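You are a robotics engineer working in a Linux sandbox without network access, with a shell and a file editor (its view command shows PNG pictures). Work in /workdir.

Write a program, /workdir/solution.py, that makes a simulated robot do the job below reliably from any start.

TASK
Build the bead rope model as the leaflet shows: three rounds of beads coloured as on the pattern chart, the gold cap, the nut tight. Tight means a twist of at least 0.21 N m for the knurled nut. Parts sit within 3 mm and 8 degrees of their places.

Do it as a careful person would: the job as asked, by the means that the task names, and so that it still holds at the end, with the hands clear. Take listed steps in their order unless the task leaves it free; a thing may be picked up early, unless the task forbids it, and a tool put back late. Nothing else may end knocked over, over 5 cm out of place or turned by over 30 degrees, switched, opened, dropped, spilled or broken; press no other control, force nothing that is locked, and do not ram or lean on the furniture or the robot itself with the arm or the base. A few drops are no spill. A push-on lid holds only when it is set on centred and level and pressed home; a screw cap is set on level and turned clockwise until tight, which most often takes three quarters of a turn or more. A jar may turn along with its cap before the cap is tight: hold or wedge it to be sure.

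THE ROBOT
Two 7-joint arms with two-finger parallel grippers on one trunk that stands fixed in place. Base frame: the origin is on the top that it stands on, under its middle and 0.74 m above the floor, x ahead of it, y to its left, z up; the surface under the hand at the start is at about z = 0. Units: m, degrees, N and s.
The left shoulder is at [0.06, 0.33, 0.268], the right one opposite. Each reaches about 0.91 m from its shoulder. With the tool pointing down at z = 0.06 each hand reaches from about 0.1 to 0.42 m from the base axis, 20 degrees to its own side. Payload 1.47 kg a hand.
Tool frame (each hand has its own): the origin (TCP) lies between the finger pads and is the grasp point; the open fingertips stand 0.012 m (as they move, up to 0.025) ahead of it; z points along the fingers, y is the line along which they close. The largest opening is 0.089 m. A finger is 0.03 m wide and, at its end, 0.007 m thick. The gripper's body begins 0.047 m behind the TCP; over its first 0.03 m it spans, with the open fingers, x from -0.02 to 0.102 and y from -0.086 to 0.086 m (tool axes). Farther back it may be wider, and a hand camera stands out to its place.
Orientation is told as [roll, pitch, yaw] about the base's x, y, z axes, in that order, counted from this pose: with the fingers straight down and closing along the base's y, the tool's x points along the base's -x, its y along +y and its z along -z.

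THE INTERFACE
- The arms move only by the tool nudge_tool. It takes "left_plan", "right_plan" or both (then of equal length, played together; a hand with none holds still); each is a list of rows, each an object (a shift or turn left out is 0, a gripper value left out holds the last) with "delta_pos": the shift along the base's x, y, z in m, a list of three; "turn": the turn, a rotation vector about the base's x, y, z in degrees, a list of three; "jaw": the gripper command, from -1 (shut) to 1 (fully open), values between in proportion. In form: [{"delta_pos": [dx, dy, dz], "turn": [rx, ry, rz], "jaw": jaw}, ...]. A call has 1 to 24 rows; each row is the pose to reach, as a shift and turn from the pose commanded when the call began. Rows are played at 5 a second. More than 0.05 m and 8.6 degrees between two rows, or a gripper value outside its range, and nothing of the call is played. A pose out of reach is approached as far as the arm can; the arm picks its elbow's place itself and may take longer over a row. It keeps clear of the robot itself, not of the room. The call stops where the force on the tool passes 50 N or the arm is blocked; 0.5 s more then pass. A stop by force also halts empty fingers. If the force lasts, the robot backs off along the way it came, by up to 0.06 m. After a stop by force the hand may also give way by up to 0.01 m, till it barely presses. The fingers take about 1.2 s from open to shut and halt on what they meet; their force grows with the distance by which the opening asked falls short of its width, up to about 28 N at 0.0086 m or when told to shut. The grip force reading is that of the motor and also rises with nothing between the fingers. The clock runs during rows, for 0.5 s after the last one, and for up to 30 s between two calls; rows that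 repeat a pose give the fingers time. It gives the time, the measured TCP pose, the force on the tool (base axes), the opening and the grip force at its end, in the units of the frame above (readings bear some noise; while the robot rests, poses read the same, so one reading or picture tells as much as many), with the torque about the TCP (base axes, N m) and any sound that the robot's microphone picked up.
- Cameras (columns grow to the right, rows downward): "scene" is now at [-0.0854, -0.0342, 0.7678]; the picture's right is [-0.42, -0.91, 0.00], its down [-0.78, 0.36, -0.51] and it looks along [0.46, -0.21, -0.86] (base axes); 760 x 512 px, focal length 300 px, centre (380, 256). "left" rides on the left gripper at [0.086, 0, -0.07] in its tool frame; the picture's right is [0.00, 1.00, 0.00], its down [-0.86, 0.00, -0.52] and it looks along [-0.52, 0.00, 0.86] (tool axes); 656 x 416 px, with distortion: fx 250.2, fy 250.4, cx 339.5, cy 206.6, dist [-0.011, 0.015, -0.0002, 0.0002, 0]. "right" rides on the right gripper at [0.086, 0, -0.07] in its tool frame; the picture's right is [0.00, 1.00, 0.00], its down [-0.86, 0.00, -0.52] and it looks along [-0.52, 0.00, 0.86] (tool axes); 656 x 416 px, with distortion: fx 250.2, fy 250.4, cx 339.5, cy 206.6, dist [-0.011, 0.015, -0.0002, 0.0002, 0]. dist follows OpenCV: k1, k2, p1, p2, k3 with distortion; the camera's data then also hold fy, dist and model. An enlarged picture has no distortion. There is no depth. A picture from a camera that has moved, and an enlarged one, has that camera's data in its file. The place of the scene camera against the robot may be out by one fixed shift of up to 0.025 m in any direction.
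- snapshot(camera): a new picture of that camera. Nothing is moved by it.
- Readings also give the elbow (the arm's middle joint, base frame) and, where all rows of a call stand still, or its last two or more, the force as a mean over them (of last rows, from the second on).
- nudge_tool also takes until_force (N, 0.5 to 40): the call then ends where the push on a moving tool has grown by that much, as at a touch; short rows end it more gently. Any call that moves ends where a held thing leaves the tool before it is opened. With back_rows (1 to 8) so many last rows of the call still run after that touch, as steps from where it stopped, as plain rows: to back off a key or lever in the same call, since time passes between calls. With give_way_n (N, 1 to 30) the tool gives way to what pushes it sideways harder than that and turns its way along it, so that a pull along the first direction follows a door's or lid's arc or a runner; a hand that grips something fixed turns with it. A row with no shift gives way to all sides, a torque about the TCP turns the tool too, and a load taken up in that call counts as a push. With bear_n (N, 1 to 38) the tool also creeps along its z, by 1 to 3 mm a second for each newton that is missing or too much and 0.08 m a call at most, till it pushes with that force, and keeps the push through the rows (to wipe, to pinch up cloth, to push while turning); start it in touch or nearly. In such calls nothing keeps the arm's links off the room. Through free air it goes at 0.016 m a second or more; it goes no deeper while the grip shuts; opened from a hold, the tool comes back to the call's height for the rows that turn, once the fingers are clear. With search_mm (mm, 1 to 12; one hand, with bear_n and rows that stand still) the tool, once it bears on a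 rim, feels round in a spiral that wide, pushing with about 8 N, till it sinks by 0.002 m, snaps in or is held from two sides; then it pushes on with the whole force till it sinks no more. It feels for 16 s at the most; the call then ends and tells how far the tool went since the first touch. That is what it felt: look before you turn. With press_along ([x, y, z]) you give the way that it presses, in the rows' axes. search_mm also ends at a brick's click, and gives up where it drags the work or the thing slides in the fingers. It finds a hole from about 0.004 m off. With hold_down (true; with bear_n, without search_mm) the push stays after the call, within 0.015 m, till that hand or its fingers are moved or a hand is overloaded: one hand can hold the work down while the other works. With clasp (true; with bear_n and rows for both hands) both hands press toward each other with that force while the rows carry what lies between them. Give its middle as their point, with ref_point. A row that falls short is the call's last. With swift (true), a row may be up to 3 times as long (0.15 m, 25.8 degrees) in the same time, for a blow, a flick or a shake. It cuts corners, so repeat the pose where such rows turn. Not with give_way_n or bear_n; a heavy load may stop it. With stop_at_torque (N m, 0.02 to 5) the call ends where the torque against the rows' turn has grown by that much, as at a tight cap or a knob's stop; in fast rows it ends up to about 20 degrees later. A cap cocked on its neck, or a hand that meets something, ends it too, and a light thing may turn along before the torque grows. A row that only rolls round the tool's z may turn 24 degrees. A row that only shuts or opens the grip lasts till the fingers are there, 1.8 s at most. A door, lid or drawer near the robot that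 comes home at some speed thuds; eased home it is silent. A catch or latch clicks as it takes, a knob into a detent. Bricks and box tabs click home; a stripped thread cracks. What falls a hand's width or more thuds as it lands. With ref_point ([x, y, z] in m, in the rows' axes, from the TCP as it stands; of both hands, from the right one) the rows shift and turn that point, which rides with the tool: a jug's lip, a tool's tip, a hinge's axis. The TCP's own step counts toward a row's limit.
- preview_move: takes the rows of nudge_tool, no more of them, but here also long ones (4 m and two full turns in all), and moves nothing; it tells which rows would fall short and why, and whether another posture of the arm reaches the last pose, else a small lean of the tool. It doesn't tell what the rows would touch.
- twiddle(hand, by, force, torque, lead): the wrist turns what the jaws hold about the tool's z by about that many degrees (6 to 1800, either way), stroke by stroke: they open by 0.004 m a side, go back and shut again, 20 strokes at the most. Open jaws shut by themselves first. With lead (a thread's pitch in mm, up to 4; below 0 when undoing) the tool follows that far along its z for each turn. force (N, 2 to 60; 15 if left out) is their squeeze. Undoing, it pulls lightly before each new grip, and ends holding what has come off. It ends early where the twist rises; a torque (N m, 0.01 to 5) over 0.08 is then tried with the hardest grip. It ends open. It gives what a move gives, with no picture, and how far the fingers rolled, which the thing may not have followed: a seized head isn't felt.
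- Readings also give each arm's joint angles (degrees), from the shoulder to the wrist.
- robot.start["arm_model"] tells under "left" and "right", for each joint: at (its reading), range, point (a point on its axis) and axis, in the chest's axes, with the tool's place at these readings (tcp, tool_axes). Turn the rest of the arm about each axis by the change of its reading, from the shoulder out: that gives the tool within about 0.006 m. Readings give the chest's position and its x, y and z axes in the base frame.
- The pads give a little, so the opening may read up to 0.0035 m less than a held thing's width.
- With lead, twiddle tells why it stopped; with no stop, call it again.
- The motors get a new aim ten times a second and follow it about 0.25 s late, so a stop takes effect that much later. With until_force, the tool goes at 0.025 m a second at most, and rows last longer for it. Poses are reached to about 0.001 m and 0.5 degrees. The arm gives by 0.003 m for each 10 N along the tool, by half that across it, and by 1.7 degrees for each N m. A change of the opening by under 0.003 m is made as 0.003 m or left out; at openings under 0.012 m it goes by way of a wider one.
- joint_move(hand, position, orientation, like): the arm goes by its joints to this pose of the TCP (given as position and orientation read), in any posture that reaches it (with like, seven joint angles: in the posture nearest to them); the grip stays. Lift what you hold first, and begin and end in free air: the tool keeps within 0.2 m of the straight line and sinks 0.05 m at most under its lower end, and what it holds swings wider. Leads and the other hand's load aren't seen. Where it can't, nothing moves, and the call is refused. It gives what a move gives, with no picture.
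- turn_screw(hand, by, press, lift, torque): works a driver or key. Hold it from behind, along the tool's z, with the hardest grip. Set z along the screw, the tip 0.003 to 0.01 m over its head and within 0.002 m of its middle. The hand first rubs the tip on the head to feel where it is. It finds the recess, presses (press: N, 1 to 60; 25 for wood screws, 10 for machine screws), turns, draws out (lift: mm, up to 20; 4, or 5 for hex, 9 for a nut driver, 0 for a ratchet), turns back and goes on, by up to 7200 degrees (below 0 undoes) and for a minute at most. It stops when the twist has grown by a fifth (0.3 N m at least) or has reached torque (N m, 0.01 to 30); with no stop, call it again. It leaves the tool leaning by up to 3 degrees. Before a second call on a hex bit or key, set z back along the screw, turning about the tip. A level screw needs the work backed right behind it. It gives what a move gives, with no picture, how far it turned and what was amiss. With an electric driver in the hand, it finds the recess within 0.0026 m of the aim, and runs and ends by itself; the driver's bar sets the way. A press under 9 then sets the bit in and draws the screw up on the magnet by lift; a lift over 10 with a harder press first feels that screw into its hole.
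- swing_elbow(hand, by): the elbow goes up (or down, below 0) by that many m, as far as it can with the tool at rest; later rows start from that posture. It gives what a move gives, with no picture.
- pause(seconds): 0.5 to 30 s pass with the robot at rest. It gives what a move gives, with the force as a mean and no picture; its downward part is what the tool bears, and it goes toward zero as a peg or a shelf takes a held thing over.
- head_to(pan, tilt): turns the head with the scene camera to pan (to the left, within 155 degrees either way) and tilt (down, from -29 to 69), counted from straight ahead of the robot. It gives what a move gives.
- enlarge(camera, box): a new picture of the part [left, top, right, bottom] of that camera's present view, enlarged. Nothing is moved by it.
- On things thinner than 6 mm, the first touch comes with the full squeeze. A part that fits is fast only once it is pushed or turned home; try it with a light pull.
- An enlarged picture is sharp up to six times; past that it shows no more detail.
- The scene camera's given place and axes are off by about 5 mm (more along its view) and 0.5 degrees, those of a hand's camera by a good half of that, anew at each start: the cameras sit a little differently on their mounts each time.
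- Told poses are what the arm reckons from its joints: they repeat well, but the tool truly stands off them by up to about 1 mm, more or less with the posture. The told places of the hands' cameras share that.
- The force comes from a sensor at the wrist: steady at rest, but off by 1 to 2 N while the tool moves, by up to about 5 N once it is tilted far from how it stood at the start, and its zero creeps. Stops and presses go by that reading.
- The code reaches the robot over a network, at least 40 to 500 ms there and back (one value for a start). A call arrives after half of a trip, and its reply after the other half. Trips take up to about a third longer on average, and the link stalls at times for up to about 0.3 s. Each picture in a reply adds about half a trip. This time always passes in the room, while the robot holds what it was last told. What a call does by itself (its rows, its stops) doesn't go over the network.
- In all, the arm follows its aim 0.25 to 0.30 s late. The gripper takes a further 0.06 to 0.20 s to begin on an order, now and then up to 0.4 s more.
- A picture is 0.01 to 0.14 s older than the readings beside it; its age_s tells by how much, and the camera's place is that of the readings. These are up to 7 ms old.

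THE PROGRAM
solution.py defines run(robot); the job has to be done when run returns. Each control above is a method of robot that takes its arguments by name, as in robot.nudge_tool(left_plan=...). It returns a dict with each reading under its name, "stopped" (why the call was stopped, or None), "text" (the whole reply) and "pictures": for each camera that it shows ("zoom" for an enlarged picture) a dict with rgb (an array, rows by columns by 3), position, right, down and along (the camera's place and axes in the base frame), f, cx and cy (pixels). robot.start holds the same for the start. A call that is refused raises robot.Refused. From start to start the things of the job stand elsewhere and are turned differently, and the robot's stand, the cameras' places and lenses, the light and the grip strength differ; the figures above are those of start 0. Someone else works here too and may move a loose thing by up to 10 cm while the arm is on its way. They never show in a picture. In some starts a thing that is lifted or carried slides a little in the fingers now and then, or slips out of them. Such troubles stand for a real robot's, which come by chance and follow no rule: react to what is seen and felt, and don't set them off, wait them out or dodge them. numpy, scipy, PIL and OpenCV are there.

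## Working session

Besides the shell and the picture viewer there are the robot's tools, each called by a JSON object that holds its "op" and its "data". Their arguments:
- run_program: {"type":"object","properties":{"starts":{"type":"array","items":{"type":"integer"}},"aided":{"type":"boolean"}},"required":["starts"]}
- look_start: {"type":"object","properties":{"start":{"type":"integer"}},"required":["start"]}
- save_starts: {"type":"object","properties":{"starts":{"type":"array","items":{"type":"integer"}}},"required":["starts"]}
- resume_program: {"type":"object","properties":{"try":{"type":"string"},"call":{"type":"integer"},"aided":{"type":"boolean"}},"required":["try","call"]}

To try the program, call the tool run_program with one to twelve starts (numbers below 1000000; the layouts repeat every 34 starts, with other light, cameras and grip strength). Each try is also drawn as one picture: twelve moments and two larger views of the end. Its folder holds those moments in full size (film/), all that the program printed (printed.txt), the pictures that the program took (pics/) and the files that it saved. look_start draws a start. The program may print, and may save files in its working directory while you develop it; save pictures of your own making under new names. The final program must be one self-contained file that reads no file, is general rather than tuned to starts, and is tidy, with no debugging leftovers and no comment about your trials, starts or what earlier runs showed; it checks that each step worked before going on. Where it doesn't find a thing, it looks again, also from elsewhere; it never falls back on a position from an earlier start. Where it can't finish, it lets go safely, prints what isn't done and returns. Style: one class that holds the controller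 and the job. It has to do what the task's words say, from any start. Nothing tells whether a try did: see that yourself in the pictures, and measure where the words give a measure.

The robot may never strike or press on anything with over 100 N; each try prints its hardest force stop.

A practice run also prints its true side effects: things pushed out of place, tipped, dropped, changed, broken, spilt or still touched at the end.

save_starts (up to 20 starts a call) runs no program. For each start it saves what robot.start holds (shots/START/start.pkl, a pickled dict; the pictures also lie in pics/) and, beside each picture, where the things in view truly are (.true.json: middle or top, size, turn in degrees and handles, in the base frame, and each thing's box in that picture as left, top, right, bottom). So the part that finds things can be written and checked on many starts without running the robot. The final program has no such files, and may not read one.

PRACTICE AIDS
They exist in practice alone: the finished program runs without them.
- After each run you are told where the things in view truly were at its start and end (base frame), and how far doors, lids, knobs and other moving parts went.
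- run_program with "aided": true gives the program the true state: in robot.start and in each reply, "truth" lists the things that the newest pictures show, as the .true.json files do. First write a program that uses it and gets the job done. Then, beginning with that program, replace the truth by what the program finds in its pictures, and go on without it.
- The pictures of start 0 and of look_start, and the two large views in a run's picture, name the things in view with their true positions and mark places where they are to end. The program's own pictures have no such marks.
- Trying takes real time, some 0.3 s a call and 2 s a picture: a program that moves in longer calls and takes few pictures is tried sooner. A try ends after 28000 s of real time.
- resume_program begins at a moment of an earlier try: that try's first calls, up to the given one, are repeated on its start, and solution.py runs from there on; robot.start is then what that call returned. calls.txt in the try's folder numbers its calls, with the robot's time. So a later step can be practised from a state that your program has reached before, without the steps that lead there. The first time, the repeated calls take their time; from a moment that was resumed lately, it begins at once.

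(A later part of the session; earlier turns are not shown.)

```bash
cd /workdir && cat parts/20_vision.py parts/25_fit.py
```

```text
    # ------------------------------------------------------------------ pictures

    def lens_of(self, picture, hand):
        """A hand camera's place and axes in the tool frame, with its focal length, centre and size."""
        place, axes = self.tool(hand)
        facing = Rotation.from_matrix(np.array([picture[name] for name in ("right", "down", "along")]).T).as_matrix()
        return SimpleNamespace(place=(picture["position"] - place) @ axes, axes=axes.T @ facing, f=picture["f"],
                               centre=np.array([picture["cx"], picture["cy"]]), size=np.array(picture["rgb"].shape[1::-1]))

    def view_from(self, tool, opening, hand="right", lens=None):
        """The geometry of a picture taken at this place and axes of the TCP, with a mask of the hand's own fingers."""
        lens = lens or self.lenses[hand]
        place, axes = tool
        view = SimpleNamespace(f=lens.f, centre=lens.centre, size=lens.size, hand=hand, tool=tool,
                               told=(place + axes @ self.lenses[hand].place, axes @ self.lenses[hand].axes),
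                               fingers=np.zeros(lens.size[::-1], np.uint8))
        face, tip = opening / 2, self.fingertip(opening)
        pad = [(x, face + thick, tip - back) for x in (-0.015, 0.015) for thick, back in ((0, 0), (0.007, 0), (0, 0.04), (0.014, 0.04))]
        links = [(x, y, z) for x in (-0.018, 0.018) for y, z in (
            (face + 0.002, tip - 0.04), (face + 0.018, tip - 0.038), (face + 0.037, tip - 0.06), (0.05, -0.09), (0.012, -0.08))]
        margin = 0.0005 if self.calibrated and hand == "right" else 0.005
        for part in (pad, links):
            for side in (-1, 1):
                self.paint(view, view.fingers, place + np.multiply(part, [1, side, 1]) @ axes.T, margin)
        return view

    def make_view(self, picture, hand="right"):
        """A picture just taken, undistorted and white-balanced, with its geometry."""
        lens = self.lens_of(picture, hand)
        view = self.view_from(self.tool(hand), self.width(hand), hand, lens)
        rgb = np.asarray(picture["rgb"], np.float32) / 255
        if picture.get("dist") is not None:
            matrix = np.array([[lens.f, 0, lens.centre[0]], [0, lens.f, lens.centre[1]], [0, 0, 1]])
            told = matrix + np.diag([0, picture.get("fy", lens.f) - lens.f, 0])
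            maps = cv2.initUndistortRectifyMap(told, np.asarray(picture["dist"], float), None, matrix,
                                               tuple(map(int, lens.size)), cv2.CV_32FC1)
            rgb = cv2.remap(rgb, *maps, cv2.INTER_LINEAR, borderMode=cv2.BORDER_REPLICATE)
            view.fingers[(np.minimum(*maps) < 0) | (maps[0] > lens.size[0] - 1) | (maps[1] > lens.size[1] - 1)] = 1
        if hand not in self.white:
            _, saturation, value = cv2.split(cv2.cvtColor(rgb, cv2.COLOR_RGB2HSV))
            grey = rgb[(saturation < 0.3) & (value > 0.2) & (value < 0.9)]
            self.white[hand] = np.median(grey / grey.mean(1, keepdims=True), 0) if len(grey) else np.ones(3, np.float32)
        view.rgb = rgb / self.white[hand]
        view.hsv = cv2.cvtColor(cv2.GaussianBlur(view.rgb, (0, 0), 0.6), cv2.COLOR_RGB2HSV)
        view.hsv[..., 0] = (view.hsv[..., 0] + 90) % 360 - 90
        return view

    def look(self, hand="right"):
        return self.make_view(self.robot.snapshot(camera=hand)["pictures"][hand], hand)

    def look_closely(self, points):
        """An enlarged picture of these points, taken at rest."""
        self.order("pause", seconds=0.5)
        whole = self.view_from(self.tool(), self.width())
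        pixels = self.project(whole, points).clip(0, whole.size)
        share = np.clip((np.ptp(pixels, axis=0) / whole.size).max(), 0.17, 1)
        corner = np.clip((pixels.min(0) + pixels.max(0) - share * whole.size) / 2, 0, (1 - share) * whole.size)
        box = [int(value) for value in (*corner, *(corner + share * whole.size))]
        return self.make_view(self.robot.enlarge(camera="right", box=box)["pictures"]["zoom"])

    def camera(self, view, mount=None):
        """Place and axes of a view's camera, corrected by how it sits on its mount."""
        mount = self.mount[view.hand] if mount is None else mount
        place, axes = view.told
        return place + axes @ mount[:3], axes @ Rotation.from_rotvec(mount[3:]).as_matrix()

    def project(self, view, points, mount=None):
        place, axes = self.camera(view, mount)
        local = (points - place) @ axes
        return view.centre + view.f * local[..., :2] / np.maximum(local[..., 2:], 1e-3)

    def on_level(self, view, pixel, height):
        """Where a pixel's ray meets a level plane, or None."""
        place, axes = self.camera(view)
        ray = axes @ np.append((pixel - view.centre) / view.f, 1)
        return place + ray * (height - place[2]) / ray[2] if ray[2] < -0.2 * np.linalg.norm(ray) else None

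    def scale(self, view, points):
        """Pixels to a metre at these points."""
        place, axes = self.camera(view)
        return view.f / np.maximum((points - place) @ axes[:, 2], 1e-3)

    def paint(self, view, mask, points, margin=0.0):
        """Marks the picture of the points' convex hull in a mask."""
        place, axes = self.camera(view)
        depth = (points - place) @ axes[:, 2]
        ahead, behind = points[depth >= 0.01], points[depth < 0.01]
        if not len(ahead):
            return
        if len(behind):
            share = (depth[depth >= 0.01, None] - 0.01) / (depth[depth >= 0.01, None] - depth[depth < 0.01])
            ahead = np.vstack([ahead, (ahead[:, None] + share[..., None] * (behind - ahead[:, None])).reshape(-1, 3)])
        hull = cv2.convexHull(np.round(self.project(view, ahead)).clip(-30000, 30000).astype(np.int32))
        cv2.fillConvexPoly(mask, hull, 1)
        if margin:
            cv2.polylines(mask, [hull], True, 1, int(2 * margin * np.median(self.scale(view, ahead))) + 1)

    @staticmethod
    def unmasked(view, pixels, mask, border=2):
        inside = ((pixels >= border) & (pixels < view.size - 1 - border)).all(-1)
        column, row = np.moveaxis(np.clip(pixels + 0.5, 0, view.size - 1).astype(int), -1, 0)
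        return inside & (mask[row, column] == 0)

    @staticmethod
    def sample(image, pixels):
        flat = np.float32(pixels).reshape(len(pixels), -1, 2)
        values = cv2.remap(image, flat[..., 0], flat[..., 1], cv2.INTER_LINEAR, borderMode=cv2.BORDER_REPLICATE)
        return values.reshape(pixels.shape[:-1] + image.shape[2:])

    @staticmethod
    def tinted(hsv, name):
        low, high = HUES[name]
        least = {"wood": 0.2, "yellow": 0.4}.get(name, 0.3)
        return (hsv[..., 0] > low) & (hsv[..., 0] < high) & (hsv[..., 1] > least) & (hsv[..., 2] > 0.07)

    # ------------------------------------------------------------------ the boards

    @classmethod
    def board_points(cls, pose, spots):
        """Points (across, up) of a board that stands at pose = [x, y, heading of its lower edge]."""
        pose = np.asarray(pose)[..., None, :]
        slope = cls.unit(pose[..., 2] + 90) * np.cos(BOARD_LEAN) + UP * np.sin(BOARD_LEAN)
        return pose * [1, 1, 0] + spots[:, :1] * cls.unit(pose[..., 2]) + spots[:, 1:] * slope

    def board_corners(self, name):
        half = BOARDS[name][0] / 2
        front = self.board_points(self.boards[name], np.array([(u, v) for u in (-half, half) for v in (0, BOARD_HEIGHT)]))
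        return np.vstack([front, front[1::2] * [1, 1, 0]])

    def find_board(self, name, views):
        """The pose at which the board's drawings match the views best, or None."""
        width, marks = BOARDS[name]

        def pattern(pitch):
            across, up = np.arange(pitch / 2, width, pitch) - width / 2, np.arange(pitch / 2, 0.27, pitch)
            spots = np.stack(np.meshgrid(across, up), -1).reshape(-1, 2)
            shade = np.ones(len(spots))
            for u, v, a, b, level in marks:
                depth = (1 - np.linalg.norm((spots - (u, v)) / (a, b), axis=1)) * min(a, b)
                shade = np.minimum(shade, 1 - (1 - level) * np.clip(0.5 + depth / 0.008, 0, 1))
            return spots, shade

        def score(poses, spots, shade):
            points, total = self.board_points(poses, spots), 0
            for view, image in zip(views, images):
                pixels = self.project(view, points)
                seen = self.unmasked(view, pixels, view.fingers)
                count = seen.sum(-1, keepdims=True) + 1e-6
                values = self.sample(image, pixels.clip(-9, 9999))
                a, b = ((x - (x * seen).sum(-1, keepdims=True) / count) * seen for x in (values, shade))
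                match = (a * b).sum(-1) / np.sqrt(((a * a).sum(-1) + 0.02 * count[:, 0]) * ((b * b).sum(-1) + 0.01))
                total = total + np.maximum(match, 0) ** 3 * count[:, 0] / len(shade)
            return total

        images = [np.log(cv2.GaussianBlur(view.rgb.min(2), (0, 0), 1.5) + 0.03) for view in views]
        step = width / 12
        grid = np.stack(np.meshgrid(np.arange(0.2, 1.0, step), np.arange(-0.7, 0.4, step), np.arange(-60, 61, 10)), -1)
        grid = grid.reshape(-1, 3)
        grid[:, 2] += np.degrees(np.arctan2(grid[:, 1], grid[:, 0])) - 60
        spots, shade = pattern(width / 20)
        coarse = np.concatenate([np.flatnonzero(part)[::max(part.sum() // 25, 1)] for part in (shade < 0.5, shade > 0.95)])
        scores = np.concatenate([score(part, spots[coarse], shade[coarse])
                                 for part in np.array_split(grid, len(grid) // 2000 + 1)])
        near = grid[np.argsort(-scores)[:300]]
        near = near[np.argsort(-score(near, spots, shade))[:4]]
        best = min((minimize(lambda pose: -score(pose[None], spots, shade)[0], start, method="Nelder-Mead",
                             options={"initial_simplex": start + np.vstack([np.zeros(3), np.diag([0.01, 0.01, 5])]),
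                                      "xatol": 0.05, "fatol": 0.002}) for start in near), key=lambda result: result.fun)
        return best.x if -best.fun > 0.5 else None

    def read_chart(self, views):
        """The colours of the three rounds, anticlockwise from the chart's right; None if a dot is unclear."""
        around = np.array([(0, 0), (1, 0), (-1, 0), (0, 1), (0, -1)]) * 0.004
        points = self.board_points(self.boards["chart"], (CHART_DOTS[:, :, None] + around).reshape(-1, 2))
        votes = np.zeros((len(COLOURS), len(points)))
        for view in views:
            pixels = self.project(view, points)
            hsv = self.sample(view.hsv, pixels.clip(-9, 9999))
            votes += [self.tinted(hsv, colour) & self.unmasked(view, pixels, view.fingers) for colour in COLOURS]
        votes = votes.reshape(len(COLOURS), 3, 6, -1).sum(-1)
        if (votes.max(0) < np.maximum(4, 0.75 * votes.sum(0))).any():
            return None
        return [[COLOURS[k] for k in row] for row in votes.argmax(0)]

    # ------------------------------------------------------------------ things on the desk

    def blind_mask(self, view):
        """Pixels in which the desk isn't seen: the fingers, the boards and the stand."""
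        mask = view.fingers.copy()
        for name in self.boards:
            self.paint(view, mask, self.board_corners(name), 0.003)
        if self.stand is not None:
            shape = [(PIN_RING + BEAD_RADIUS, z) for z in (STAND_FLOOR, STAND_FLOOR + BEAD_HEIGHT * max(self.filled))]
            self.paint(view, mask, self.stand * [1, 1, 0] + self.solid(shape, 24), 0.002)
        return mask

    def blobs(self, view, kind, mask, blind):
        """The round patches of a mask that are as large as a part of this kind would be there."""
        radius, height = BULK[kind]
        found = []
        contours, _ = cv2.findContours(np.uint8(mask & (blind == 0)), cv2.RETR_EXTERNAL, cv2.CHAIN_APPROX_NONE)
        near_blind = cv2.dilate(blind, np.ones((3, 3), np.uint8))
        for contour in contours:
            if len(contour) < 14:
                continue
            hull = cv2.convexHull(contour)
            moments = cv2.moments(hull)
            if moments["m00"] < 20:
                continue
            pixel = np.array([moments["m10"], moments["m01"]]) / moments["m00"]
            place = self.on_level(view, pixel, height)
            if place is None or not (-0.2 < place[0] < 1.0 and -0.85 < place[1] < 0.4):
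                continue
            slant = np.hypot(1, np.linalg.norm(pixel - view.centre) / view.f)
            area = moments["m00"] + cv2.arcLength(hull, True) / 2
            size = area / (np.pi * (radius * self.scale(view, place)) ** 2 * slant)
            spread = np.linalg.eigvalsh([[moments["mu20"], moments["mu11"]], [moments["mu11"], moments["mu02"]]])
            cut = 1 - self.unmasked(view, contour[:, 0].astype(float), near_blind, 1).mean()
            if 0.55 < size < 1.55 and spread[1] < (1.5 * slant) ** 2 * spread[0] and cut < 0.15:
                found.append(SimpleNamespace(kind=kind, place=place, range=np.linalg.norm(place - self.camera(view)[0])))
        return found

    def masks(self, view):
        """For each kind of part, the pixels that have its colour."""
        masks = {colour: self.tinted(view.hsv, colour) for colour in COLOURS}
        value = view.hsv[..., 2]
        span = int(6 * NUT_RADIUS * view.f / self.camera(view)[0][2]) | 1
        desk = cv2.morphologyEx(value, cv2.MORPH_CLOSE, np.ones((span, span), np.uint8))
        return dict(masks, cap=masks["yellow"], nut=(value < 0.45 * desk) & (view.hsv[..., 1] < 0.4))

    def detect(self, view):
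        """The loose beads, the cap and the nut that a view shows."""
        blind = self.blind_mask(view)
        return [blob for kind, mask in self.masks(view).items() for blob in self.blobs(view, kind, mask, blind)]

    @staticmethod
    def agreed(sightings, spread):
        """Groups sightings of the same kind and place; gives each group's mean, the best seen first."""
        groups = []
        for seen in sorted(sightings, key=lambda s: s.range):
            group = next((g for g in groups if g[0].kind == seen.kind and np.linalg.norm(g[0].place - seen.place) < spread), None)
            groups.append([seen]) if group is None else group.append(seen)
        things = [SimpleNamespace(kind=g[0].kind, votes=len(g), range=g[0].range,
                                  place=np.average([s.place for s in g], 0, [s.range ** -4 for s in g])) for g in groups]
        return sorted(things, key=lambda thing: (-thing.votes, thing.range))

    def spot_stand(self, views):
        """The middle of the wooden disc on the grey desk, roughly, or None."""
        step = 0.004
        grid = np.stack(np.meshgrid(np.arange(0.05, 0.9, step), np.arange(-0.75, 0.3, step), [0.02], indexing="ij"), -1)[:, :, 0]
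        offsets = np.arange(-23, 24) * step
        radius = np.hypot(*np.meshgrid(offsets, offsets))
        rim, beside = np.float32((radius > 0.046) & (radius < 0.066)), np.float32((radius > 0.072) & (radius < 0.09))
        wood, seen = np.zeros(grid.shape[:2], np.float32), np.zeros(grid.shape[:2], np.float32)
        for view in views:
            blind = view.fingers.copy()
            for name in self.boards:
                self.paint(view, blind, self.board_corners(name), 0.003)
            pixels = self.project(view, grid).clip(-9, 9999)
            clear = self.unmasked(view, pixels, blind)
            seen += clear
            wood += clear * self.sample(np.float32(self.tinted(view.hsv, "wood")), pixels)
        shares = [cv2.filter2D(wood / np.maximum(seen, 1), -1, kernel / kernel.sum()) for kernel in (rim, beside)]
        match = shares[0] - shares[1]
        best = np.unravel_index(match.argmax(), match.shape)
        return grid[best][:2] if match[best] > 0.3 else None

    # ------------------------------------------------------------------ fitting shapes to edges

    def outline(self, view, points, place, count=90, mount=None):
        """Evenly spread points on a convex solid's outline, in its own frame, with their outward normals in the picture."""
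        pixels = self.project(view, place(points), mount)
        hull = cv2.convexHull(np.float32(pixels), returnPoints=False)[:, 0]
        following = np.roll(hull, -1)
        sides = pixels[following] - pixels[hull]
        lengths = np.linalg.norm(sides, axis=1) + 1e-9
        ends = np.cumsum(lengths)
        along = (np.arange(count) + 0.5) / count * ends[-1]
        k = np.searchsorted(ends, along)
        share = ((ends[k] - along) / lengths[k])[:, None]
        normals = sides[k, ::-1] * [1, -1] / lengths[k, None]
        normals *= np.sign(((pixels[hull[k]] - pixels[hull].mean(0)) * normals).sum(1, keepdims=True))
        return points[hull[k]] * share + points[following[k]] * (1 - share), normals

    def edges(self, image, pixels, normals, reach, half=None, length=2.0):
        """Shift along each normal to the clearest edge, and its strength.

        A one-channel image must fall outwards; with half, a pair of edges that far to either side is sought.
        """
        extra = 1.0 if half is None else np.ceil(half.max()) + 1.0
        steps = np.arange(-np.ceil(reach) - extra, np.ceil(reach) + extra + 0.01, 0.5)
        beside = np.linspace(-length, length, 5)[:, None] * (normals[:, ::-1] * [1, -1])[:, None, None]
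        profile = self.sample(image, pixels[:, None, None] + steps[:, None, None] * normals[:, None, None] + beside).mean(2)
        slope = np.zeros_like(profile)
        slope[:, 2:-2] = profile[:, :-4] - profile[:, 4:] + profile[:, 1:-3] - profile[:, 3:-1]
        slope = np.linalg.norm(slope, axis=2) if slope.ndim == 3 else np.maximum(slope, 0)
        if half is not None:
            slope = np.array([np.sqrt(np.interp(steps - h, steps, s) * np.interp(steps + h, steps, s))
                              for s, h in zip(slope, half)])
        weighted = slope * np.where(np.abs(steps) <= reach, 1 - 0.3 * (steps / reach) ** 2, 0)
        k, rows = weighted.argmax(1).clip(1, len(steps) - 2), np.arange(len(pixels))
        before, peak, after = (slope[rows, k + d] for d in (-1, 0, 1))
        fine = np.clip(0.5 * (before - after) / np.minimum(before - 2 * peak + after, -1e-9), -1, 1)
        return steps[k] + 0.5 * fine, peak * ((peak >= before) & (peak >= after))

    def trace(self, view, image, points, normals, place, reach, mask, mount=None, half=None, least=0.03):
        """Matches model points with edges of the picture."""
        pixels = self.project(view, place(points), mount)
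        keep = self.unmasked(view, pixels, mask)
        if not keep.any():
            return []
        points, normals, pixels = points[keep], normals[keep], pixels[keep]
        shift, strength = self.edges(image, pixels, normals, reach, None if half is None else half[keep],
                                     2.0 if half is None else 4.0)
        return [SimpleNamespace(view=view, points=points, normals=normals, targets=pixels + shift[:, None] * normals,
                                strength=strength, weights=np.clip(strength / least - 1, 0, 2) / 2)]

    def fit(self, start, doubt, pose_of, traces_of, reaches):
        """Moves a model's parameters till its edges lie on the picture's; gives them and the share of edges that agree."""
        def misses(values, traces):
            place, mount = pose_of(values)
            return np.concatenate([((self.project(t.view, place(t.points), mount) - t.targets) * t.normals).sum(1)
                                   for t in traces])

        start, doubt = np.asarray(start, float), np.asarray(doubt, float)
        values = start.copy()
        for reach in reaches:
            traces = traces_of(values, reach)
            if not traces:
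                return values, 0.0
            weights = np.concatenate([t.weights for t in traces])
            for _ in range(4):
                miss = misses(values, traces)
                slopes = np.array([misses(values + step, traces) - miss for step in np.diag(doubt * 1e-3)]).T * 1e3
                trust = weights / (1 + (miss / (0.3 * reach)) ** 2)
                values = values - doubt * np.linalg.solve((slopes.T * trust) @ slopes + np.eye(len(values)),
                                                          (slopes.T * trust) @ miss + (values - start) / doubt)
        return values, float(np.mean((np.abs(misses(values, traces)) < 1.5) & (weights > 0)))

    @staticmethod
    def placing(origin, turn):
        """The map from a part's own frame to the base frame; turn is a rotation vector in degrees."""
        axes = Rotation.from_rotvec(turn, degrees=True).as_matrix()
        return lambda points: origin + points @ axes.T

    def stand_traces(self, view, place, reach, mount=None, rim=True, pins=True, held=()):
        """The edges of the stand's wooden disc and of its pins, as far as beads and fingers leave them free."""
        feet = np.vstack([PIN_RING * self.unit(np.arange(6) * 60.0), np.zeros(3)])
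        balls = [place(feet[pin] + UP * (STAND_FLOOR + (level + 0.5) * BEAD_HEIGHT))
                 for pin in range(6) for level in range(self.filled[pin])]
        eye = self.camera(view, mount)[0]

        def free(points, rods):
            rays = place(points) - eye
            clear = np.ones(len(points), bool)
            for middle, radius in [(ball, BEAD_RADIUS + 0.001) for ball in balls] + list(held):
                share = np.clip(rays @ (middle - eye) / (rays * rays).sum(1), 0, 1)
                clear &= np.linalg.norm(eye + share[:, None] * rays - middle, axis=1) > radius
            for foot, top in zip(place(feet), [PIN_TOP] * 6 + [ROD_TOP]):
                share = np.clip(rays[:, :2] @ (foot - eye)[:2] / ((rays[:, :2] ** 2).sum(1) + 1e-9), 0, 1)
                passing = eye + share[:, None] * rays
                clear &= ((np.linalg.norm((passing - foot)[:, :2], axis=1) > rods) | (passing[:, 2] > top + 0.003)
                          | (np.linalg.norm((rays + eye - foot)[:, :2], axis=1) < 1e-4))
            return clear

        traces = []
        if rim:
            points, normals = self.outline(view, self.solid(STAND_SHAPE, 90), place, 120, mount)
            keep = free(points, 0.004)
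            red, blue = view.rgb[..., 0], view.rgb[..., 2]
            image = view.rgb if reach < 3 else cv2.GaussianBlur(np.minimum((red - blue) / (red + blue + 0.03), 0.3), (0, 0), 1)
            traces += self.trace(view, image, points[keep], normals[keep], place, reach, view.fingers, mount)
        if pins:
            points = np.array([foot + UP * z for foot, top in zip(feet, [PIN_TOP] * 6 + [ROD_TOP])
                               for z in np.arange(top - 0.006, 0.045, -0.005)])
            points = points[free(points, 0.0045)]
            if len(points):
                along = self.project(view, place(points + 0.001 * UP), mount) - self.project(view, place(points), mount)
                normals = along[:, ::-1] * [1, -1] / (np.linalg.norm(along, axis=1, keepdims=True) + 1e-9)
                half = np.where(points[:, :2].any(1), PIN_RADIUS, ROD_RADIUS) * self.scale(view, place(points))
                traces += self.trace(view, view.rgb, points, normals, place, min(reach, 5), view.fingers, mount, half)
        return traces

    def fit_stand(self, view, guess, held=(), turn=30):
        """The stand's [x, y, heading] in one close view, from a guess that is good to about 1 cm, or None."""
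        def pose_of(values):
            return self.placing(values[[0, 1, 3]], UP * values[2]), None

        def rim(values, reach):
            return self.stand_traces(view, pose_of(values)[0], reach, pins=False, held=held)

        def whole(values, reach):
            return self.stand_traces(view, pose_of(values)[0], reach, held=held)

        def pin_match(heading):
            place = self.placing(values[[0, 1, 3]], UP * heading)
            traces = self.stand_traces(view, place, 1.5, rim=False, held=held)
            return np.mean(np.minimum(traces[0].strength, 0.3)) if traces else 0

        wide = 0.012 * self.scale(view, np.append(guess[:2], 0.02))
        lift = 0.0002 if self.calibrated else 0.005
        values, _ = self.fit(np.append(guess, 0), [0.02, 0.02, 1, lift], pose_of, rim, (wide, wide / 2, 5, 3))
        values[2] = max(guess[2] + np.arange(-turn, turn + 0.1, 1.5), key=pin_match)
        values, share = self.fit(values, [0.003, 0.003, 3, lift], pose_of, whole, (4, 2.5, 2))
        return values[:3] if share > 0.5 else None

    def fit_mount(self, views, guesses):
        """The camera's shift and turn on its mount and the stand's pose, from views all round the stand, or None."""
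        def pose_of(values):
            return self.placing(values[:3] * [1, 1, 0], UP * values[2]), values[3:]

        def traces_of(values, reach):
            place, mount = pose_of(values)
            return [t for view in views for t in self.stand_traces(view, place, reach, mount, pins=reach < 6)]

        headings = np.array([guess[2] for guess in guesses])
        heading = headings[0] + np.median((headings - headings[0] + 30) % 60 - 30)
        start = np.concatenate([np.mean(guesses, 0)[:2], [heading], self.mount["right"]])
        values, share = self.fit(start, [0.01, 0.01, 5] + [0.003] * 3 + [0.006] * 3, pose_of, traces_of, (24, 12, 6, 4, 3, 2, 2))
        return (values[3:], values[:3]) if share > 0.6 else None

    def ring(self, view, radius, height, place, count=40):
        """Points on a circle about a part's axis, with their outward normals in the picture."""
        points = self.solid([(radius, height)], count)
        pixels = self.project(view, place(points))
        normals = (np.roll(pixels, -1, 0) - np.roll(pixels, 1, 0))[:, ::-1] * [1, -1]
        normals *= np.sign(((pixels - pixels.mean(0)) * normals).sum(1, keepdims=True))
        return points, normals / (np.linalg.norm(normals, axis=1, keepdims=True) + 1e-9)

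    @staticmethod
    def colourfulness(view, colour):
        """A picture that is bright where the view has this colour."""
        hue, saturation, value = cv2.split(view.hsv)
        low, high = HUES[colour]
        near = np.clip(1.5 - np.abs(hue - (low + high) / 2) / (high - low) * 2, 0, 1)
        return np.float32(near * np.minimum(saturation, 0.6) * np.clip(value / 0.08, 0, 1))

    def fit_bead(self, view, colour, middle, axis, doubt, frame, mouth=True):
        """A bead's middle and axis in the base frame, from guesses, and the share of edges that agree.

        The doubts are those of its shift along the axes of the frame and of its tilt about the first two.
        """
        upright = Rotation.align_vectors([axis], [UP])[0]
        tint, shade = self.colourfulness(view, colour), np.log(view.rgb + 0.05) / 3

        def pose_of(values):
            turn = Rotation.from_rotvec(frame[:, :2] @ values[3:], degrees=True) * upright
            return self.placing(middle + frame @ values[:3], turn.as_rotvec(degrees=True)), None

        def traces_of(values, reach):
            place = pose_of(values)[0]
            points, normals = self.outline(view, self.solid(BEAD_SHAPE, 48), place, 70)
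            traces = self.trace(view, tint if reach > 2.5 else shade, points, normals, place, reach, view.fingers)
            if mouth and reach < 7:
                points, normals = self.ring(view, BEAD_MOUTH, BEAD_HEIGHT / 2, place)
                traces += self.trace(view, shade, points, normals, place, reach, view.fingers)
            return traces

        wide = 3 * max(doubt[:3]) * self.scale(view, middle)
        values, share = self.fit(np.zeros(5), doubt, pose_of, traces_of, (wide, max(wide / 2, 7), 6, 4, 2.5, 2))
        middle, above = pose_of(values)[0](np.array([0 * UP, UP]))
        return middle, above - middle, share
```

```bash
cd /workdir && cat parts/30_map.py parts/40_job.py parts/90_dev.py parts/91_run.py parts/92_ba.py off.py sh.py mk.sh
```

```text
    # ------------------------------------------------------------------ knowing where things are

    def still_needed(self, kind):
        """How many parts of this kind should lie on the desk."""
        if kind in COLOURS:
            count = sum(self.plan[level][pin] == kind for pin in range(6) for level in range(self.filled[pin], 3))
        else:
            count = not (self.capped if kind == "cap" else self.tight)
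        return count - (self.held is not None and self.held.kind == kind)

    def of_kind(self, kind):
        return [thing for thing in self.things if thing.kind == kind]

    def all_known(self):
        return all(len(self.of_kind(kind)) >= self.still_needed(kind) for kind in BULK)

    def sweep(self, lookout):
        """Pictures taken all round from above this place."""
        twists = np.linspace(25, 325, 6)[::1 if self.polar(self.pose())[3] < 175 else -1]
        poses = [np.array([*lookout, self.bearing(lookout) + twist, 0]) for twist in twists]
        opening = None if self.held else 0.089
        if self.boards:
            self.travel(poses[0])
        views = []
        for pose in poses:
            self.must(not self.go(pose, opening=opening), "the hand was stopped while looking round")
            views.append(self.look())
        return views

    def list_things(self, views):
        groups = self.agreed([blob for view in views for blob in self.detect(view)], 0.02)
        self.things = [thing for kind in BULK
                       for thing in [g for g in groups if g.kind == kind and g.votes > 1][:self.still_needed(kind)]]
        self.visited += [thing.place[:2] for thing in self.things]

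    def look_round(self, views=()):
        """Looks for the stand and the loose parts from one place after another, till all are found."""
        views = list(views)
        for lookout in LOOKOUTS:
            if views:
                self.list_things(views)
                if self.all_known():
                    return
            views += self.sweep(lookout)
            self.follow_stand(views[-6:])
        self.list_things(views)

    def follow_stand(self, views):
        """Takes up the stand's new place if these pictures show that it was moved; tells whether they do."""
        place = self.spot_stand(views)
        if place is None or np.linalg.norm(place - self.stand[:2]) < 0.012:
            return False
        self.stand[:2], self.stand_sure = place, False
        return True

    def notice(self):
        """Takes a picture and brings the places of the things near the hand up to date."""
        view = self.look()
        self.follow_stand([view])
        sightings = [seen for seen in self.detect(view) if seen.range < 0.4]
        blind, masks = self.blind_mask(view), self.masks(view)
        kept = []
        for thing in self.things:
            same = [s for s in sightings if s.kind == thing.kind and np.linalg.norm(s.place - thing.place) < 0.02]
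            pixels = self.project(view, thing.place + self.solid([(0.7 * BULK[thing.kind][0], 0)], 12))
            in_sight = self.unmasked(view, pixels, blind, 10).all() and self.scale(view, thing.place) > view.f / 0.35
            if same:
                thing.place = same[0].place
                sightings = [seen for seen in sightings if seen is not same[0]]
            if same or not in_sight or self.sample(np.float32(masks[thing.kind]), pixels).mean() > 0.15:
                kept.append(thing)
        self.things = kept
        for seen in sorted(sightings, key=lambda s: s.range):
            if len(self.of_kind(seen.kind)) < self.still_needed(seen.kind):
                self.things.append(seen)
        return view

    def stand_points(self):
        return self.pin_foot(None) + self.solid([(STAND_RADIUS + 0.01, 0.015), (PIN_RING, PIN_TOP), (0.005, ROD_TOP)], 16)

    def above_stand(self, twist):
        """Goes above the stand, follows it if it was moved, and gives a close picture of it."""
        for _ in range(6):
            self.travel(np.array([*self.stand[:2], 0.2, self.bearing(self.stand) + twist, 0]))
            place = self.spot_stand([self.look()])
            if place is None:
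                self.follow_stand(self.sweep(LOOKOUTS[0]))
                continue
            shift, self.stand[:2] = np.linalg.norm(place - self.stand[:2]), place
            if shift < 0.015:
                return self.look_closely(self.stand_points())
        raise RuntimeError("the stand wasn't found")

    def calibrate(self):
        """Measures how the camera sits on the hand, and the stand's pose, from four sides of the stand."""
        for attempt in range(4):
            views, guesses = [], []
            for twist in (np.arange(40, 311, 90) - 5 * attempt)[::1 if self.polar(self.pose())[3] < 175 else -1]:
                views.append(self.above_stand(twist))
                guesses.append(self.fit_stand(views[-1], self.stand))
            if all(guess is not None for guess in guesses) and np.ptp(guesses, axis=0)[:2].max() < 0.025:
                result = self.fit_mount(views, guesses)
                if result is not None:
                    (self.mount["right"], self.stand), self.calibrated, self.stand_sure = result, True, True
                    return
        raise RuntimeError("the stand couldn't be measured")

    def study_chart(self, views):
        """Reads the chart from close in front of it."""
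        dots = self.board_points(self.boards["chart"], CHART_DOTS.reshape(-1, 2))
        close = []
        for distance, side in ((0.15, 0), (0.18, -0.08), (0.2, 0.08)):
            place = (self.boards["chart"] * [1, 1, 0] + 0.39 * UP - distance * self.unit(self.boards["chart"][2] + 90)
                     + side * self.unit(self.boards["chart"][2]))
            poses = np.array([[*place, self.bearing(place) + twist, 0] for twist in TWISTS])
            sights = [self.view_from((place, axes), self.width()) for axes in self.axes_of(poses)]
            hidden = [(~self.unmasked(sight, self.project(sight, dots), sight.fingers, 15)).sum()
                      + np.linalg.norm(self.project(sight, dots) - sight.centre, axis=1).mean() / sight.f for sight in sights]
            self.travel(poses[np.argmin(hidden)])
            close.append(self.look_closely(self.board_corners("chart")[:4]))
            pose = self.find_board("chart", views + close)
            self.boards["chart"] = self.boards["chart"] if pose is None else pose
            self.plan = self.read_chart(close)
            if self.plan is not None:
                return
        raise RuntimeError("the chart couldn't be read")

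    def survey(self):
        """Finds the boards, the stand and the parts, and reads the chart."""
        self.must(not self.go(LEFT_PARKED, hand="left"), "the left hand was stopped on its way aside")
        views, boards, place = [], {}, None
        for lookout in LOOKOUTS:
            views += self.sweep(lookout)
            boards = {name: self.find_board(name, views) for name in BOARDS}
            if all(pose is not None for pose in boards.values()):
                self.boards = boards
                place = self.spot_stand(views)
            if place is not None:
                break
        self.must(place is not None, "the leaflet, the chart or the stand wasn't found")
        self.stand = np.append(place, 0)
        self.calibrate()
        pose = self.find_board("leaflet", views)
        self.boards["leaflet"] = self.boards["leaflet"] if pose is None else pose
        self.study_chart(views)
        self.stand[2] -= 60 * np.round((self.stand[2] - self.boards["chart"][2]) / 60)
        self.look_round(views)

    # ------------------------------------------------------------------ taking a part

    @staticmethod
    def must(condition, trouble):
        if not condition:
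            raise RuntimeError(trouble)

    def travel(self, goal):
        ways = self.route(goal, self.width())
        self.must(ways is not None, "no free way was found")
        stopped = self.go(*ways)
        self.must(not stopped, f"the hand was stopped on its way ({stopped})")

    def grip_poses(self, kind, place, offset, pitch):
        """The poses at this pitch that have a part between the fingertips, offset along the tool's x."""
        size, height, depth = GRIPS[kind]
        if pitch:
            offset, depth = -0.005 * np.sign(pitch), min(depth, 0.005)
        poses = np.zeros((len(TWISTS), 5))
        poses[:, 3], poses[:, 4] = self.bearing(place) + TWISTS, pitch
        axes = self.axes_of(poses)
        poses[:, :3] = np.append(place[:2], height) - axes @ [offset, 0, self.fingertip(size) - depth]
        wrist = np.linalg.norm((poses[:, :3] - WRIST_BACK * axes[:, :, 2])[:, :2] - self.shoulders["right"], axis=1)
        return poses[(wrist > WRIST_RANGE[0]) & (wrist < WRIST_RANGE[1])]

    def plan_grip(self, kind, offset, twist):
        """The part of this kind that is easiest to take, with the grip's pose and the way there; None if there is none."""
        opening = GRIPS[kind][0] + 0.015
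        for lean in (0, 10, 20, 30):
            options = []
            for thing in self.of_kind(kind):
                poses = np.vstack([self.grip_poses(kind, thing.place, offset, pitch) for pitch in {-lean, lean}])
                gaps = self.clearance(poses, opening, self.obstacles(but=thing)) if len(poses) else []
                options += [(abs(self.polar(pose)[3] - twist) / 100 + 5 * np.linalg.norm(pose[:2] - self.stand[:2])
                             - 1000 * min(gap, 0.012), thing, pose) for pose, gap in zip(poses, gaps) if gap > 0.003]
            tried = []
            for _, thing, pose in sorted(options, key=lambda option: option[0]):
                if any(other is thing and np.abs(pose - was)[3:].max() < 25 and pose[4] == was[4] for other, was in tried):
                    continue
                tried.append((thing, pose))
                ways = self.route(pose + [0, 0, 0.06, 0, 0], opening)
                if ways is not None and self.in_reach(ways + [pose]):
                    return thing, pose, ways
        return None

    def take(self, kind, offset, twist):
        """Tries once to pick up a part of this kind."""
        size = GRIPS[kind][0]
        opening = size + 0.015
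        plan = self.plan_grip(kind, offset, twist)
        self.must(plan is not None, f"no {kind} part is within reach")
        thing, pose, ways = plan
        planned = thing.place
        for leg in (ways[:-1], ways[-1:]):
            stopped = self.go(*leg, opening=opening)
            self.must(not stopped, f"the hand was stopped on its way ({stopped})")
            self.notice()
            shift = np.append(thing.place - planned, [0, 0])
            if (not any(other is thing for other in self.things) or np.linalg.norm(shift) > 0.008
                    or self.clearance([pose + shift], opening, self.obstacles(but=thing))[0] < 0.001):
                return False
        pose = pose + shift
        stopped = self.go(pose + [0, 0, 0.028, 0, 0]) or self.go(pose, step=0.004, until_force=6)
        if not stopped:
            self.set_opening(size - 0.012)
        if stopped or abs(self.width() - size) > 0.004:
            self.set_opening(opening)
            self.go(ways[-1])
            return False
        place, axes = self.tool()
        middle = (np.append(thing.place[:2], GRIPS[kind][1]) - place) @ axes * [1, 0, 1]
        self.held = SimpleNamespace(kind=kind, middle=middle, axis=UP @ axes)
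        self.things = [other for other in self.things if other is not thing]
        self.go(ways[-1])
        return True

    # ------------------------------------------------------------------ putting a part on the stand

    def held_pose(self, held, place, yaw):
        """The pose at this yaw that has the held part upright with its middle at this place."""
        pose = np.array([0, 0, 0, yaw, np.degrees(np.arctan2(held.axis[0], -held.axis[2]))])
        pose[:3] = place - self.axes_of(pose) @ held.middle
        return pose

    def plan_seat(self, held, pin, rest):
        """The yaw at which a part can be lowered farthest along a pin, and the height of its middle then."""
        balls, foot = np.vstack([self.stand_balls(), self.room_balls()]), self.pin_foot(pin)
        heights = np.arange(rest + 0.001, rest + 0.1, 0.001)[::-1]
        outward = self.stand[2] + 60.0 * (pin or 0) + 180
        yaws = outward + np.arange(-180, 180, 5.0)
        twists = (yaws - self.bearing(foot)) % 360
        options = []
        for yaw in yaws[(twists > TWISTS[0]) & (twists < TWISTS[-1]) & (np.abs((yaws - outward + 90) % 180 - 90) < 31)]:
            top = self.held_pose(held, foot, yaw)
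            gaps = self.clearance(top + heights[:, None] * [0, 0, 1, 0, 0], GRIPS[held.kind][0] + 0.006, balls)
            lowest = heights[max(np.cumprod(gaps > 0.0015).sum() - 1, 0)]
            options.append((max(lowest, rest + 0.02) + 2e-5 * abs(yaw - outward) + 1e-4 * abs((yaw - outward + 90) % 180 - 90), yaw, lowest))
        return min(options)[1:]

    def held_points(self):
        place, axes = self.tool()
        radius = BULK[self.held.kind][0] + 0.008
        return place + axes @ self.held.middle + self.solid([(radius, -0.015), (radius, 0.015)], 12)

    def check_stand(self, view):
        place, axes = self.tool()
        held = [] if self.held is None else [(place + axes @ self.held.middle, BULK[self.held.kind][0] + 0.002)]
        pose = self.fit_stand(view, self.stand, held, turn=3)
        self.must(pose is not None, "the stand was lost")
        self.stand = pose

    def thread_bead(self, pin, level):
        rest = self.bead_seat(pin, level)[2]
        yaw, release = self.plan_seat(self.held, pin, rest)
        for height in (0.17, PIN_TOP + BEAD_HEIGHT / 2 + 0.008):
            pose = self.held_pose(self.held, self.pin_foot(pin) + height * UP, yaw)
            self.travel(pose) if height > 0.16 else self.settle(pose)
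            view = self.look_closely(np.vstack([self.stand_points(), self.held_points()]))
            self.check_stand(view)
        pose = self.held_pose(self.held, self.pin_foot(pin) + (PIN_TOP + BEAD_HEIGHT / 2 + 0.004) * UP, yaw)
        self.settle(pose)
        engaged = max(release, PIN_TOP + BEAD_HEIGHT / 2 - 0.012)
        stopped = self.go(self.held_pose(self.held, self.pin_foot(pin) + engaged * UP, yaw), step=0.002, until_force=4)
        if not stopped and release < engaged:
            stopped = self.go(self.held_pose(self.held, self.pin_foot(pin) + release * UP, yaw), step=0.005, until_force=4)
        self.must(not stopped, f"the bead stuck ({stopped})")
        self.set_opening(2 * BEAD_RADIUS + 0.006)
        self.held = None
        self.filled[pin] += 1
        self.go(self.raised(self.pose(), 0.18), step=0.02)
        self.look_closely(self.stand_points())

    def add_bead(self, pin, level):
        colour, rest = self.plan[level][pin], self.bead_seat(pin, level)[2]
        depth = self.fingertip(2 * BEAD_RADIUS) - GRIPS[colour][2]
        seats = {offset: self.plan_seat(SimpleNamespace(kind=colour, middle=np.array([offset, 0, depth]), axis=-UP), pin, rest)
                 for offset in (-0.006, 0.006)}
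        offset = min(seats, key=lambda offset: seats[offset][1] + offset / 4)
        for _ in range(6):
            if not self.all_known():
                self.look_round()
            if self.take(colour, offset, (seats[offset][0] - self.bearing(self.stand)) % 360):
                self.thread_bead(pin, level)
                return
        raise RuntimeError(f"no {colour} bead could be put on")

    def build(self):
        self.survey()
        for level in range(3):
            for pin in (0, 2, 4, 1, 3, 5):
                self.add_bead(pin, level)


def run(robot):
    BeadRope(robot).build()


# ---------------- development tail
import pickle, time, traceback, copy
np.set_printoptions(precision=4, suppress=True, linewidth=200)
class Dev(BeadRope):
    n = 0
    truth = None
    quiet = ()
    def log(self, *a):
        print('%6.1f' % self.state['time_s'], *a)
    def memory(self):
        return {k: copy.deepcopy(v) for k, v in self.__dict__.items() if k not in ('robot', 'state')}
    def order(self, control, **kw):
        r = super().order(control, **kw)
        if r.get('stopped') or r.get('sound') or 'short' in r['text'] or 'heard' in r['text'] or 'sound' in r['text']:
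            self.log('REPLY', control, r.get('stopped'), '|', ' / '.join(l for l in r['text'].split('\n') if not l.startswith(('left_', 'right_j', 'right_e', 'chest', 'time_s', 'head', 'truth')))[:600])
        return r
    def make_view(self, picture, hand='right'):
        self.n += 1
        st = {k: v for k, v in self.state.items() if k not in ('pictures', 'arm_model', 'text', 'truth')}
        pickle.dump((picture, st, self.truth, self.memory()), open('p%03d.pkl' % self.n, 'wb'))
        v = super().make_view(picture, hand); v.n = self.n
        return v
    def true(self, name, near):
        c = [t for t in self.truth or [] if name in t['name']]
        if not c: return None
        t = min(c, key=lambda t: np.linalg.norm(np.array(t['centre']) - near))
        return np.array(t['centre']), t['yaw'], t['tilt']

class Spy:
    def __init__(self, robot):
        self._r = robot; self.start = robot.start; self.Refused = robot.Refused; self.job = None; self.count = 0
    def __getattr__(self, name):
        f = getattr(self._r, name)
        def g(**kw):
            r = f(**kw); self.count += 1
            if name in ('snapshot', 'enlarge'): self.job.truth = r.get('truth')
            return r
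        return g

def wrap(name, show):
    f = getattr(BeadRope, name)
    def g(self, *a, **kw):
        r = f(self, *a, **kw)
        s = show(self, r, *a, **kw)
        if s is not None: self.log('c%d p%d' % (self.robot.count, self.n), name, s)
        return r
    setattr(Dev, name, g)
R = lambda x, k=1: None if x is None else np.round(np.asarray(x, float) * k, 1).tolist()
wrap('calibrate', lambda s, r: (R(s.mount['right'][:3], 1e3), R(np.degrees(s.mount['right'][3:])), s.stand))
wrap('survey', lambda s, r: ([''.join(c[0] for c in x) for x in s.plan], s.stand, s.boards, len(s.things)))
wrap('plan_grip', lambda s, r, *a: None if r is None else (r[0].kind, R(r[0].place[:2], 1e3), R(s.polar(r[1])[3:]), [round(w[2], 2) for w in r[2]]))
wrap('take', lambda s, r, *a: (r, s.width(), s.held and R(s.held.middle, 1e3)))
wrap('in_reach', lambda s, r, w: None if r else (R(s.polar(w[-1])[[0,3,4]]), R(s.polar(w[-1])[1],1e3)))
def cs(s, r, v):
    p, A = s.tool(); out = [R(s.stand, [1e3, 1e3, 1])]
    if s.held:
        t = s.true(s.held.kind, p + A @ s.held.middle)
        if t: out += [R((t[0] - p) @ A, 1e3), t[2]]
    return out
wrap('check_stand', cs)
wrap('set_opening', lambda s, r, o: (R(s.pose()[2], 1e3), s.state['right_wrist_force'], s.width(), s.state['right_finger_force']) if o > 0.03 else None)
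wrap('thread_bead', lambda s, r, pin, level: (pin, level, R(s.bead_seat(pin, level), 1e3), s.true(s.plan[level][pin], s.bead_seat(pin, level))))
def run(robot):
    spy = Spy(robot); job = spy.job = Dev(spy)
    try:
        job.build()
    except Exception:
        traceback.print_exc(limit=-3, file=__import__('sys').stdout)
def run(robot):
    spy = Spy(robot); s = spy.job = Dev(spy)
    try:
        s.survey()
        def tag(t): print('TAG', s.n, t)
        for twist, z, off in ((60, 0.165, 0.04), (60, 0.3, 0.0), (150, 0.3, -0.08), (150, 0.165, -0.03), (240, 0.165, 0.04), (240, 0.24, 0.1), (320, 0.24, -0.12), (320, 0.165, 0.0)):
            yaw = s.bearing(s.stand) + twist
            p = s.pin_foot(None) - off * s.unit(yaw) + z * UP
            try: s.travel(np.array([*p, yaw, 0]))
            except RuntimeError as e: print(e); continue
            s.look_closely(s.stand_points()); tag('stand')
        for kind in ('yellow', 'teal', 'nut', 'cap'):
            for k in range(3):
                if s.take(kind, -0.005 if kind in COLOURS else 0, 180): break
            else: continue
            pose = s.pose(); low = pose - [0, 0, 0.06, 0, 0]
            s.look_closely(s.held_points()); tag('held ' + kind); print(s.width())
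            s.go(low + [0, 0, 0.01, 0, 0]); s.go(low, step=0.003, until_force=4)
            s.look_closely(s.held_points()); tag('down ' + kind); print(s.width(), s.state['right_wrist_force'])
            P = s.held_points()
            s.set_opening(0.06); s.held = None
            s.look_closely(P); tag('free ' + kind)
            for dz, back in ((0.03, 0), (0.08, 0.0), (0.08, 0.08)):
                s.go(low + [0, 0, dz, 0, 0] + np.r_[back * s.unit(low[3]), 0, 0]); s.look_closely(P); tag('free ' + kind)
            s.go(low + [0, 0, 0.16, 0, 0])
    except Exception:
        traceback.print_exc(limit=-3, file=__import__('sys').stdout)
import numpy as np, cv2, time, json, pickle, glob, copy, sys
from mont import mont
exec(''.join(open(f).read() for f in sorted(glob.glob('/workdir/parts/[0-8]*.py'))))
np.set_printoptions(precision=4,suppress=True,linewidth=200)
def rundir(run,start): return '/workdir/runs/%03d_start%d'%(run,start)
def L(run,start,n,job=None):
    """job and view of picture n"""
    pic,st,truth,mem=pickle.load(open(rundir(run,start)+'/p%03d.pkl'%n,'rb'))
    j=job or BeadRope.__new__(BeadRope)
    if job is None: j.__dict__.update(mem)
    j.state=st; j.truth=truth
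    v=j.make_view(pic,'right'); v.n=n
    return j,v
def count(run,start): return len(glob.glob(rundir(run,start)+'/p*.pkl'))
def u8(v,g=1): return np.uint8(np.clip(np.maximum(v.rgb,0)**g*255,0,255))
def dots(im,P,c=(0,0,255),r=1):
    for p in np.reshape(P,(-1,2)):
        if abs(p).max()<3000: cv2.circle(im,(int(round(p[0])),int(round(p[1]))),r,c,-1)
    return im
def label(im,t):
    cv2.putText(im,str(t),(4,18),0,0.6,(0,0,0),3); cv2.putText(im,str(t),(4,18),0,0.6,(255,255,255),1); return im
R=lambda x,k=1: None if x is None else np.round(np.asarray(x,float)*k,1).tolist()
from off import *
# sh.py cols run:start:n,n,...
cols=int(sys.argv[1]); ims=[]
for a in sys.argv[2:]:
    run,start,ns=a.split(':')
    for n in map(int,ns.split(',')):
        j,v=L(int(run),int(start),n); ims.append(label(cv2.resize(u8(v,0.8),(656,418)),'s%s p%d t%.1f w%.1f'%(start,n,j.state['time_s'],j.width()*1e3)))
mont(ims,'v/a.png',cols,1 if cols<4 else 0.75)
#!/bin/bash
cd /workdir
if [ "$1" = final ]; then cat parts/[0-8]*.py > solution.py; else cat parts/[0-8]*.py parts/90_dev.py parts/${1:-91_run.py} > solution.py; fi
python3 -m pyflakes solution.py 2>/dev/null; python3 -c "import ast;ast.parse(open('solution.py').read())"; wc -l solution.py
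```

```bash
cd /workdir && cat ba2.py && cat runs/010_start13/printed.txt | tail -60 && cat runs/010_start10/printed.txt | tail -20
```

```text
from off import *
import re
from scipy.optimize import least_squares
exec(open('ba.py').read().split('OB=')[0].split('from scipy.sparse import lil_matrix')[1])
B=pickle.load(open('ba.pkl','rb'))
models={
'cap':(np.array([0.037,0.038,0.002,0.011,0.0365,0.013,0.011,0.033,0.010,0.034,0.0037]),
   lambda d:([(d[0],0),(d[1],d[2]),(d[1],d[3]),(d[4],d[5])],[(d[4],d[5]),(d[8],d[9]),(d[10],d[9])])),
'nut':(np.array([0.0145,0.0155,0.003,0.018,0.012,0.023,0.006,0.0255,0.026]),
   lambda d:([(d[0],0),(d[1],d[2]),(d[1],d[3]),(d[4],d[5]),(d[6],d[7]),(0.0001,d[8])],[]))}
ims=[]
for kind,(d0,model) in models.items():
    V=[]; C=[]
    for si,s in enumerate((13,8)):
        ns=[n for n,t in tags(10,s) if t=='free '+kind]
        jj,v=L(10,s,ns[0]-1); C.append((v.tool[0]+v.tool[1]@jj.held.middle)[:2])
        for n in ns:
            j,v=L(10,s,n); j.mount['right']=B[s][:6]; V.append((si,j,v))
    x0=np.r_[d0,np.ravel(C),np.zeros(2*len(V))]; x=x0.copy(); n=len(d0)
    for reach in (0.003,0.002,0.001,0.0006,0.0004):
        T=[]
        for k,(si,j,v) in enumerate(V):
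            c=np.r_[x[n+2*si:][:2]+x[n+4+2*k:][:2],0]; place=j.placing(c,0*UP); sil,rings=model(x[:n]); shade=np.log(v.rgb+0.05)/3
            pn=[j.outline(v,j.solid(sil,48),place,90)]+[j.ring(v,*r,place) for r in rings]
            if kind=='cap':
                P=j.project(v,place(pn[1][0])); m=np.zeros_like(v.fingers); j.paint(v,m,place(j.solid([(0.012,0.018),(0.012,0.035)]))); keep=j.unmasked(v,P,m); pn[1]=(pn[1][0][keep],pn[1][1][keep])
                P=j.project(v,place(pn[0][0])); keep=j.unmasked(v,P,m); pn[0]=(pn[0][0][keep],pn[0][1][keep])
            T.append([j.trace(v,shade,*q,place,max(2,reach*j.scale(v,c)),v.fingers)[0] for q in pn])
        def res(x):
            sil,rings=model(x[:n]); r=[(x[:n]-d0)/0.001,x[n+4:]/0.0001]
            for k,(si,j,v) in enumerate(V):
                c=np.r_[x[n+2*si:][:2]+x[n+4+2*k:][:2],0]
                for t,sh in zip(T[k],[sil]+[[q] for q in rings]): r.append(polydist(j.project(v,c+j.solid(sh,72)),t.targets)*t.weights)
            return np.concatenate(r)
        x=x+least_squares(lambda y:res(x+y*1e-3),np.zeros(len(x)),loss='soft_l1',f_scale=1,diff_step=None,max_nfev=8).x*1e-3
    print(kind,x[:n].round(5),x[n:n+4]-np.ravel(C),np.median(abs(res(x))))
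    for k in (0,2,3):
        si,j,v=V[k]; c=np.r_[x[n+2*si:][:2]+x[n+4+2*k:][:2],0]; place=j.placing(c,0*UP); sil,rings=model(x[:n]); im=u8(v,0.6).copy()
        for q in [j.outline(v,j.solid(sil,48),place,90)]+[j.ring(v,*r,place) for r in rings]: dots(im,j.project(v,place(q[0])),(255,0,0))
        ims.append(im)
mont(ims,'v/a.png',3,1)
TAG 16 stand
TAG 17 stand
TAG 18 stand
TAG 19 stand
TAG 20 stand
TAG 21 stand
TAG 22 stand
TAG 23 stand
TAG 26 held yellow
0.0268
TAG 27 down yellow
0.0268 [0.3, -0.2, 0.2]
TAG 28 free yellow
TAG 29 free yellow
TAG 30 free yellow
TAG 31 free yellow
TAG 34 held teal
0.0268
TAG 35 down teal
0.0268 [0.3, 0.0, 0.1]
TAG 36 free teal
TAG 37 free teal
TAG 38 free teal
TAG 39 free teal
TAG 42 held nut
0.0293
TAG 43 down nut
0.0293 [0.3, 0.1, 0.1]
TAG 44 free nut
TAG 45 free nut
TAG 46 free nut
TAG 47 free nut
TAG 50 held cap
0.0216
TAG 51 down cap
0.0216 [0.4, 0.0, -0.5]
TAG 52 free cap
TAG 53 free cap
TAG 54 free cap
TAG 55 free cap
TAG 30 free yellow
TAG 31 free yellow
TAG 34 held teal
0.0279
TAG 35 down teal
0.0279 [-0.1, 0.1, -0.1]
TAG 36 free teal
TAG 37 free teal
TAG 38 free teal
TAG 39 free teal
Traceback (most recent call last):
  File "solution.py", line 1098, in run
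    if s.take(kind, -0.005 if kind in COLOURS else 0, 180): break
       ~~~~~~^^^^^^^^^^^^^^^^^^^^^^^^^^^^^^^^^^^^^^^^^^^^^
  File "solution.py", line 930, in take
    self.must(plan is not None, f"no {kind} part is within reach")
    ~~~~~~~~~^^^^^^^^^^^^^^^^^^^^^^^^^^^^^^^^^^^^^^^^^^^^^^^^^^^^^
  File "solution.py", line 885, in must
    raise RuntimeError(trouble)
RuntimeError: no nut part is within reach
```

```bash
cd /workdir && rm -f v/a.png && python3 sh.py 3 10:13:50,51,52,53,54,55 10:13:42,43,44,45,46,47
```

```text
(no output)
```

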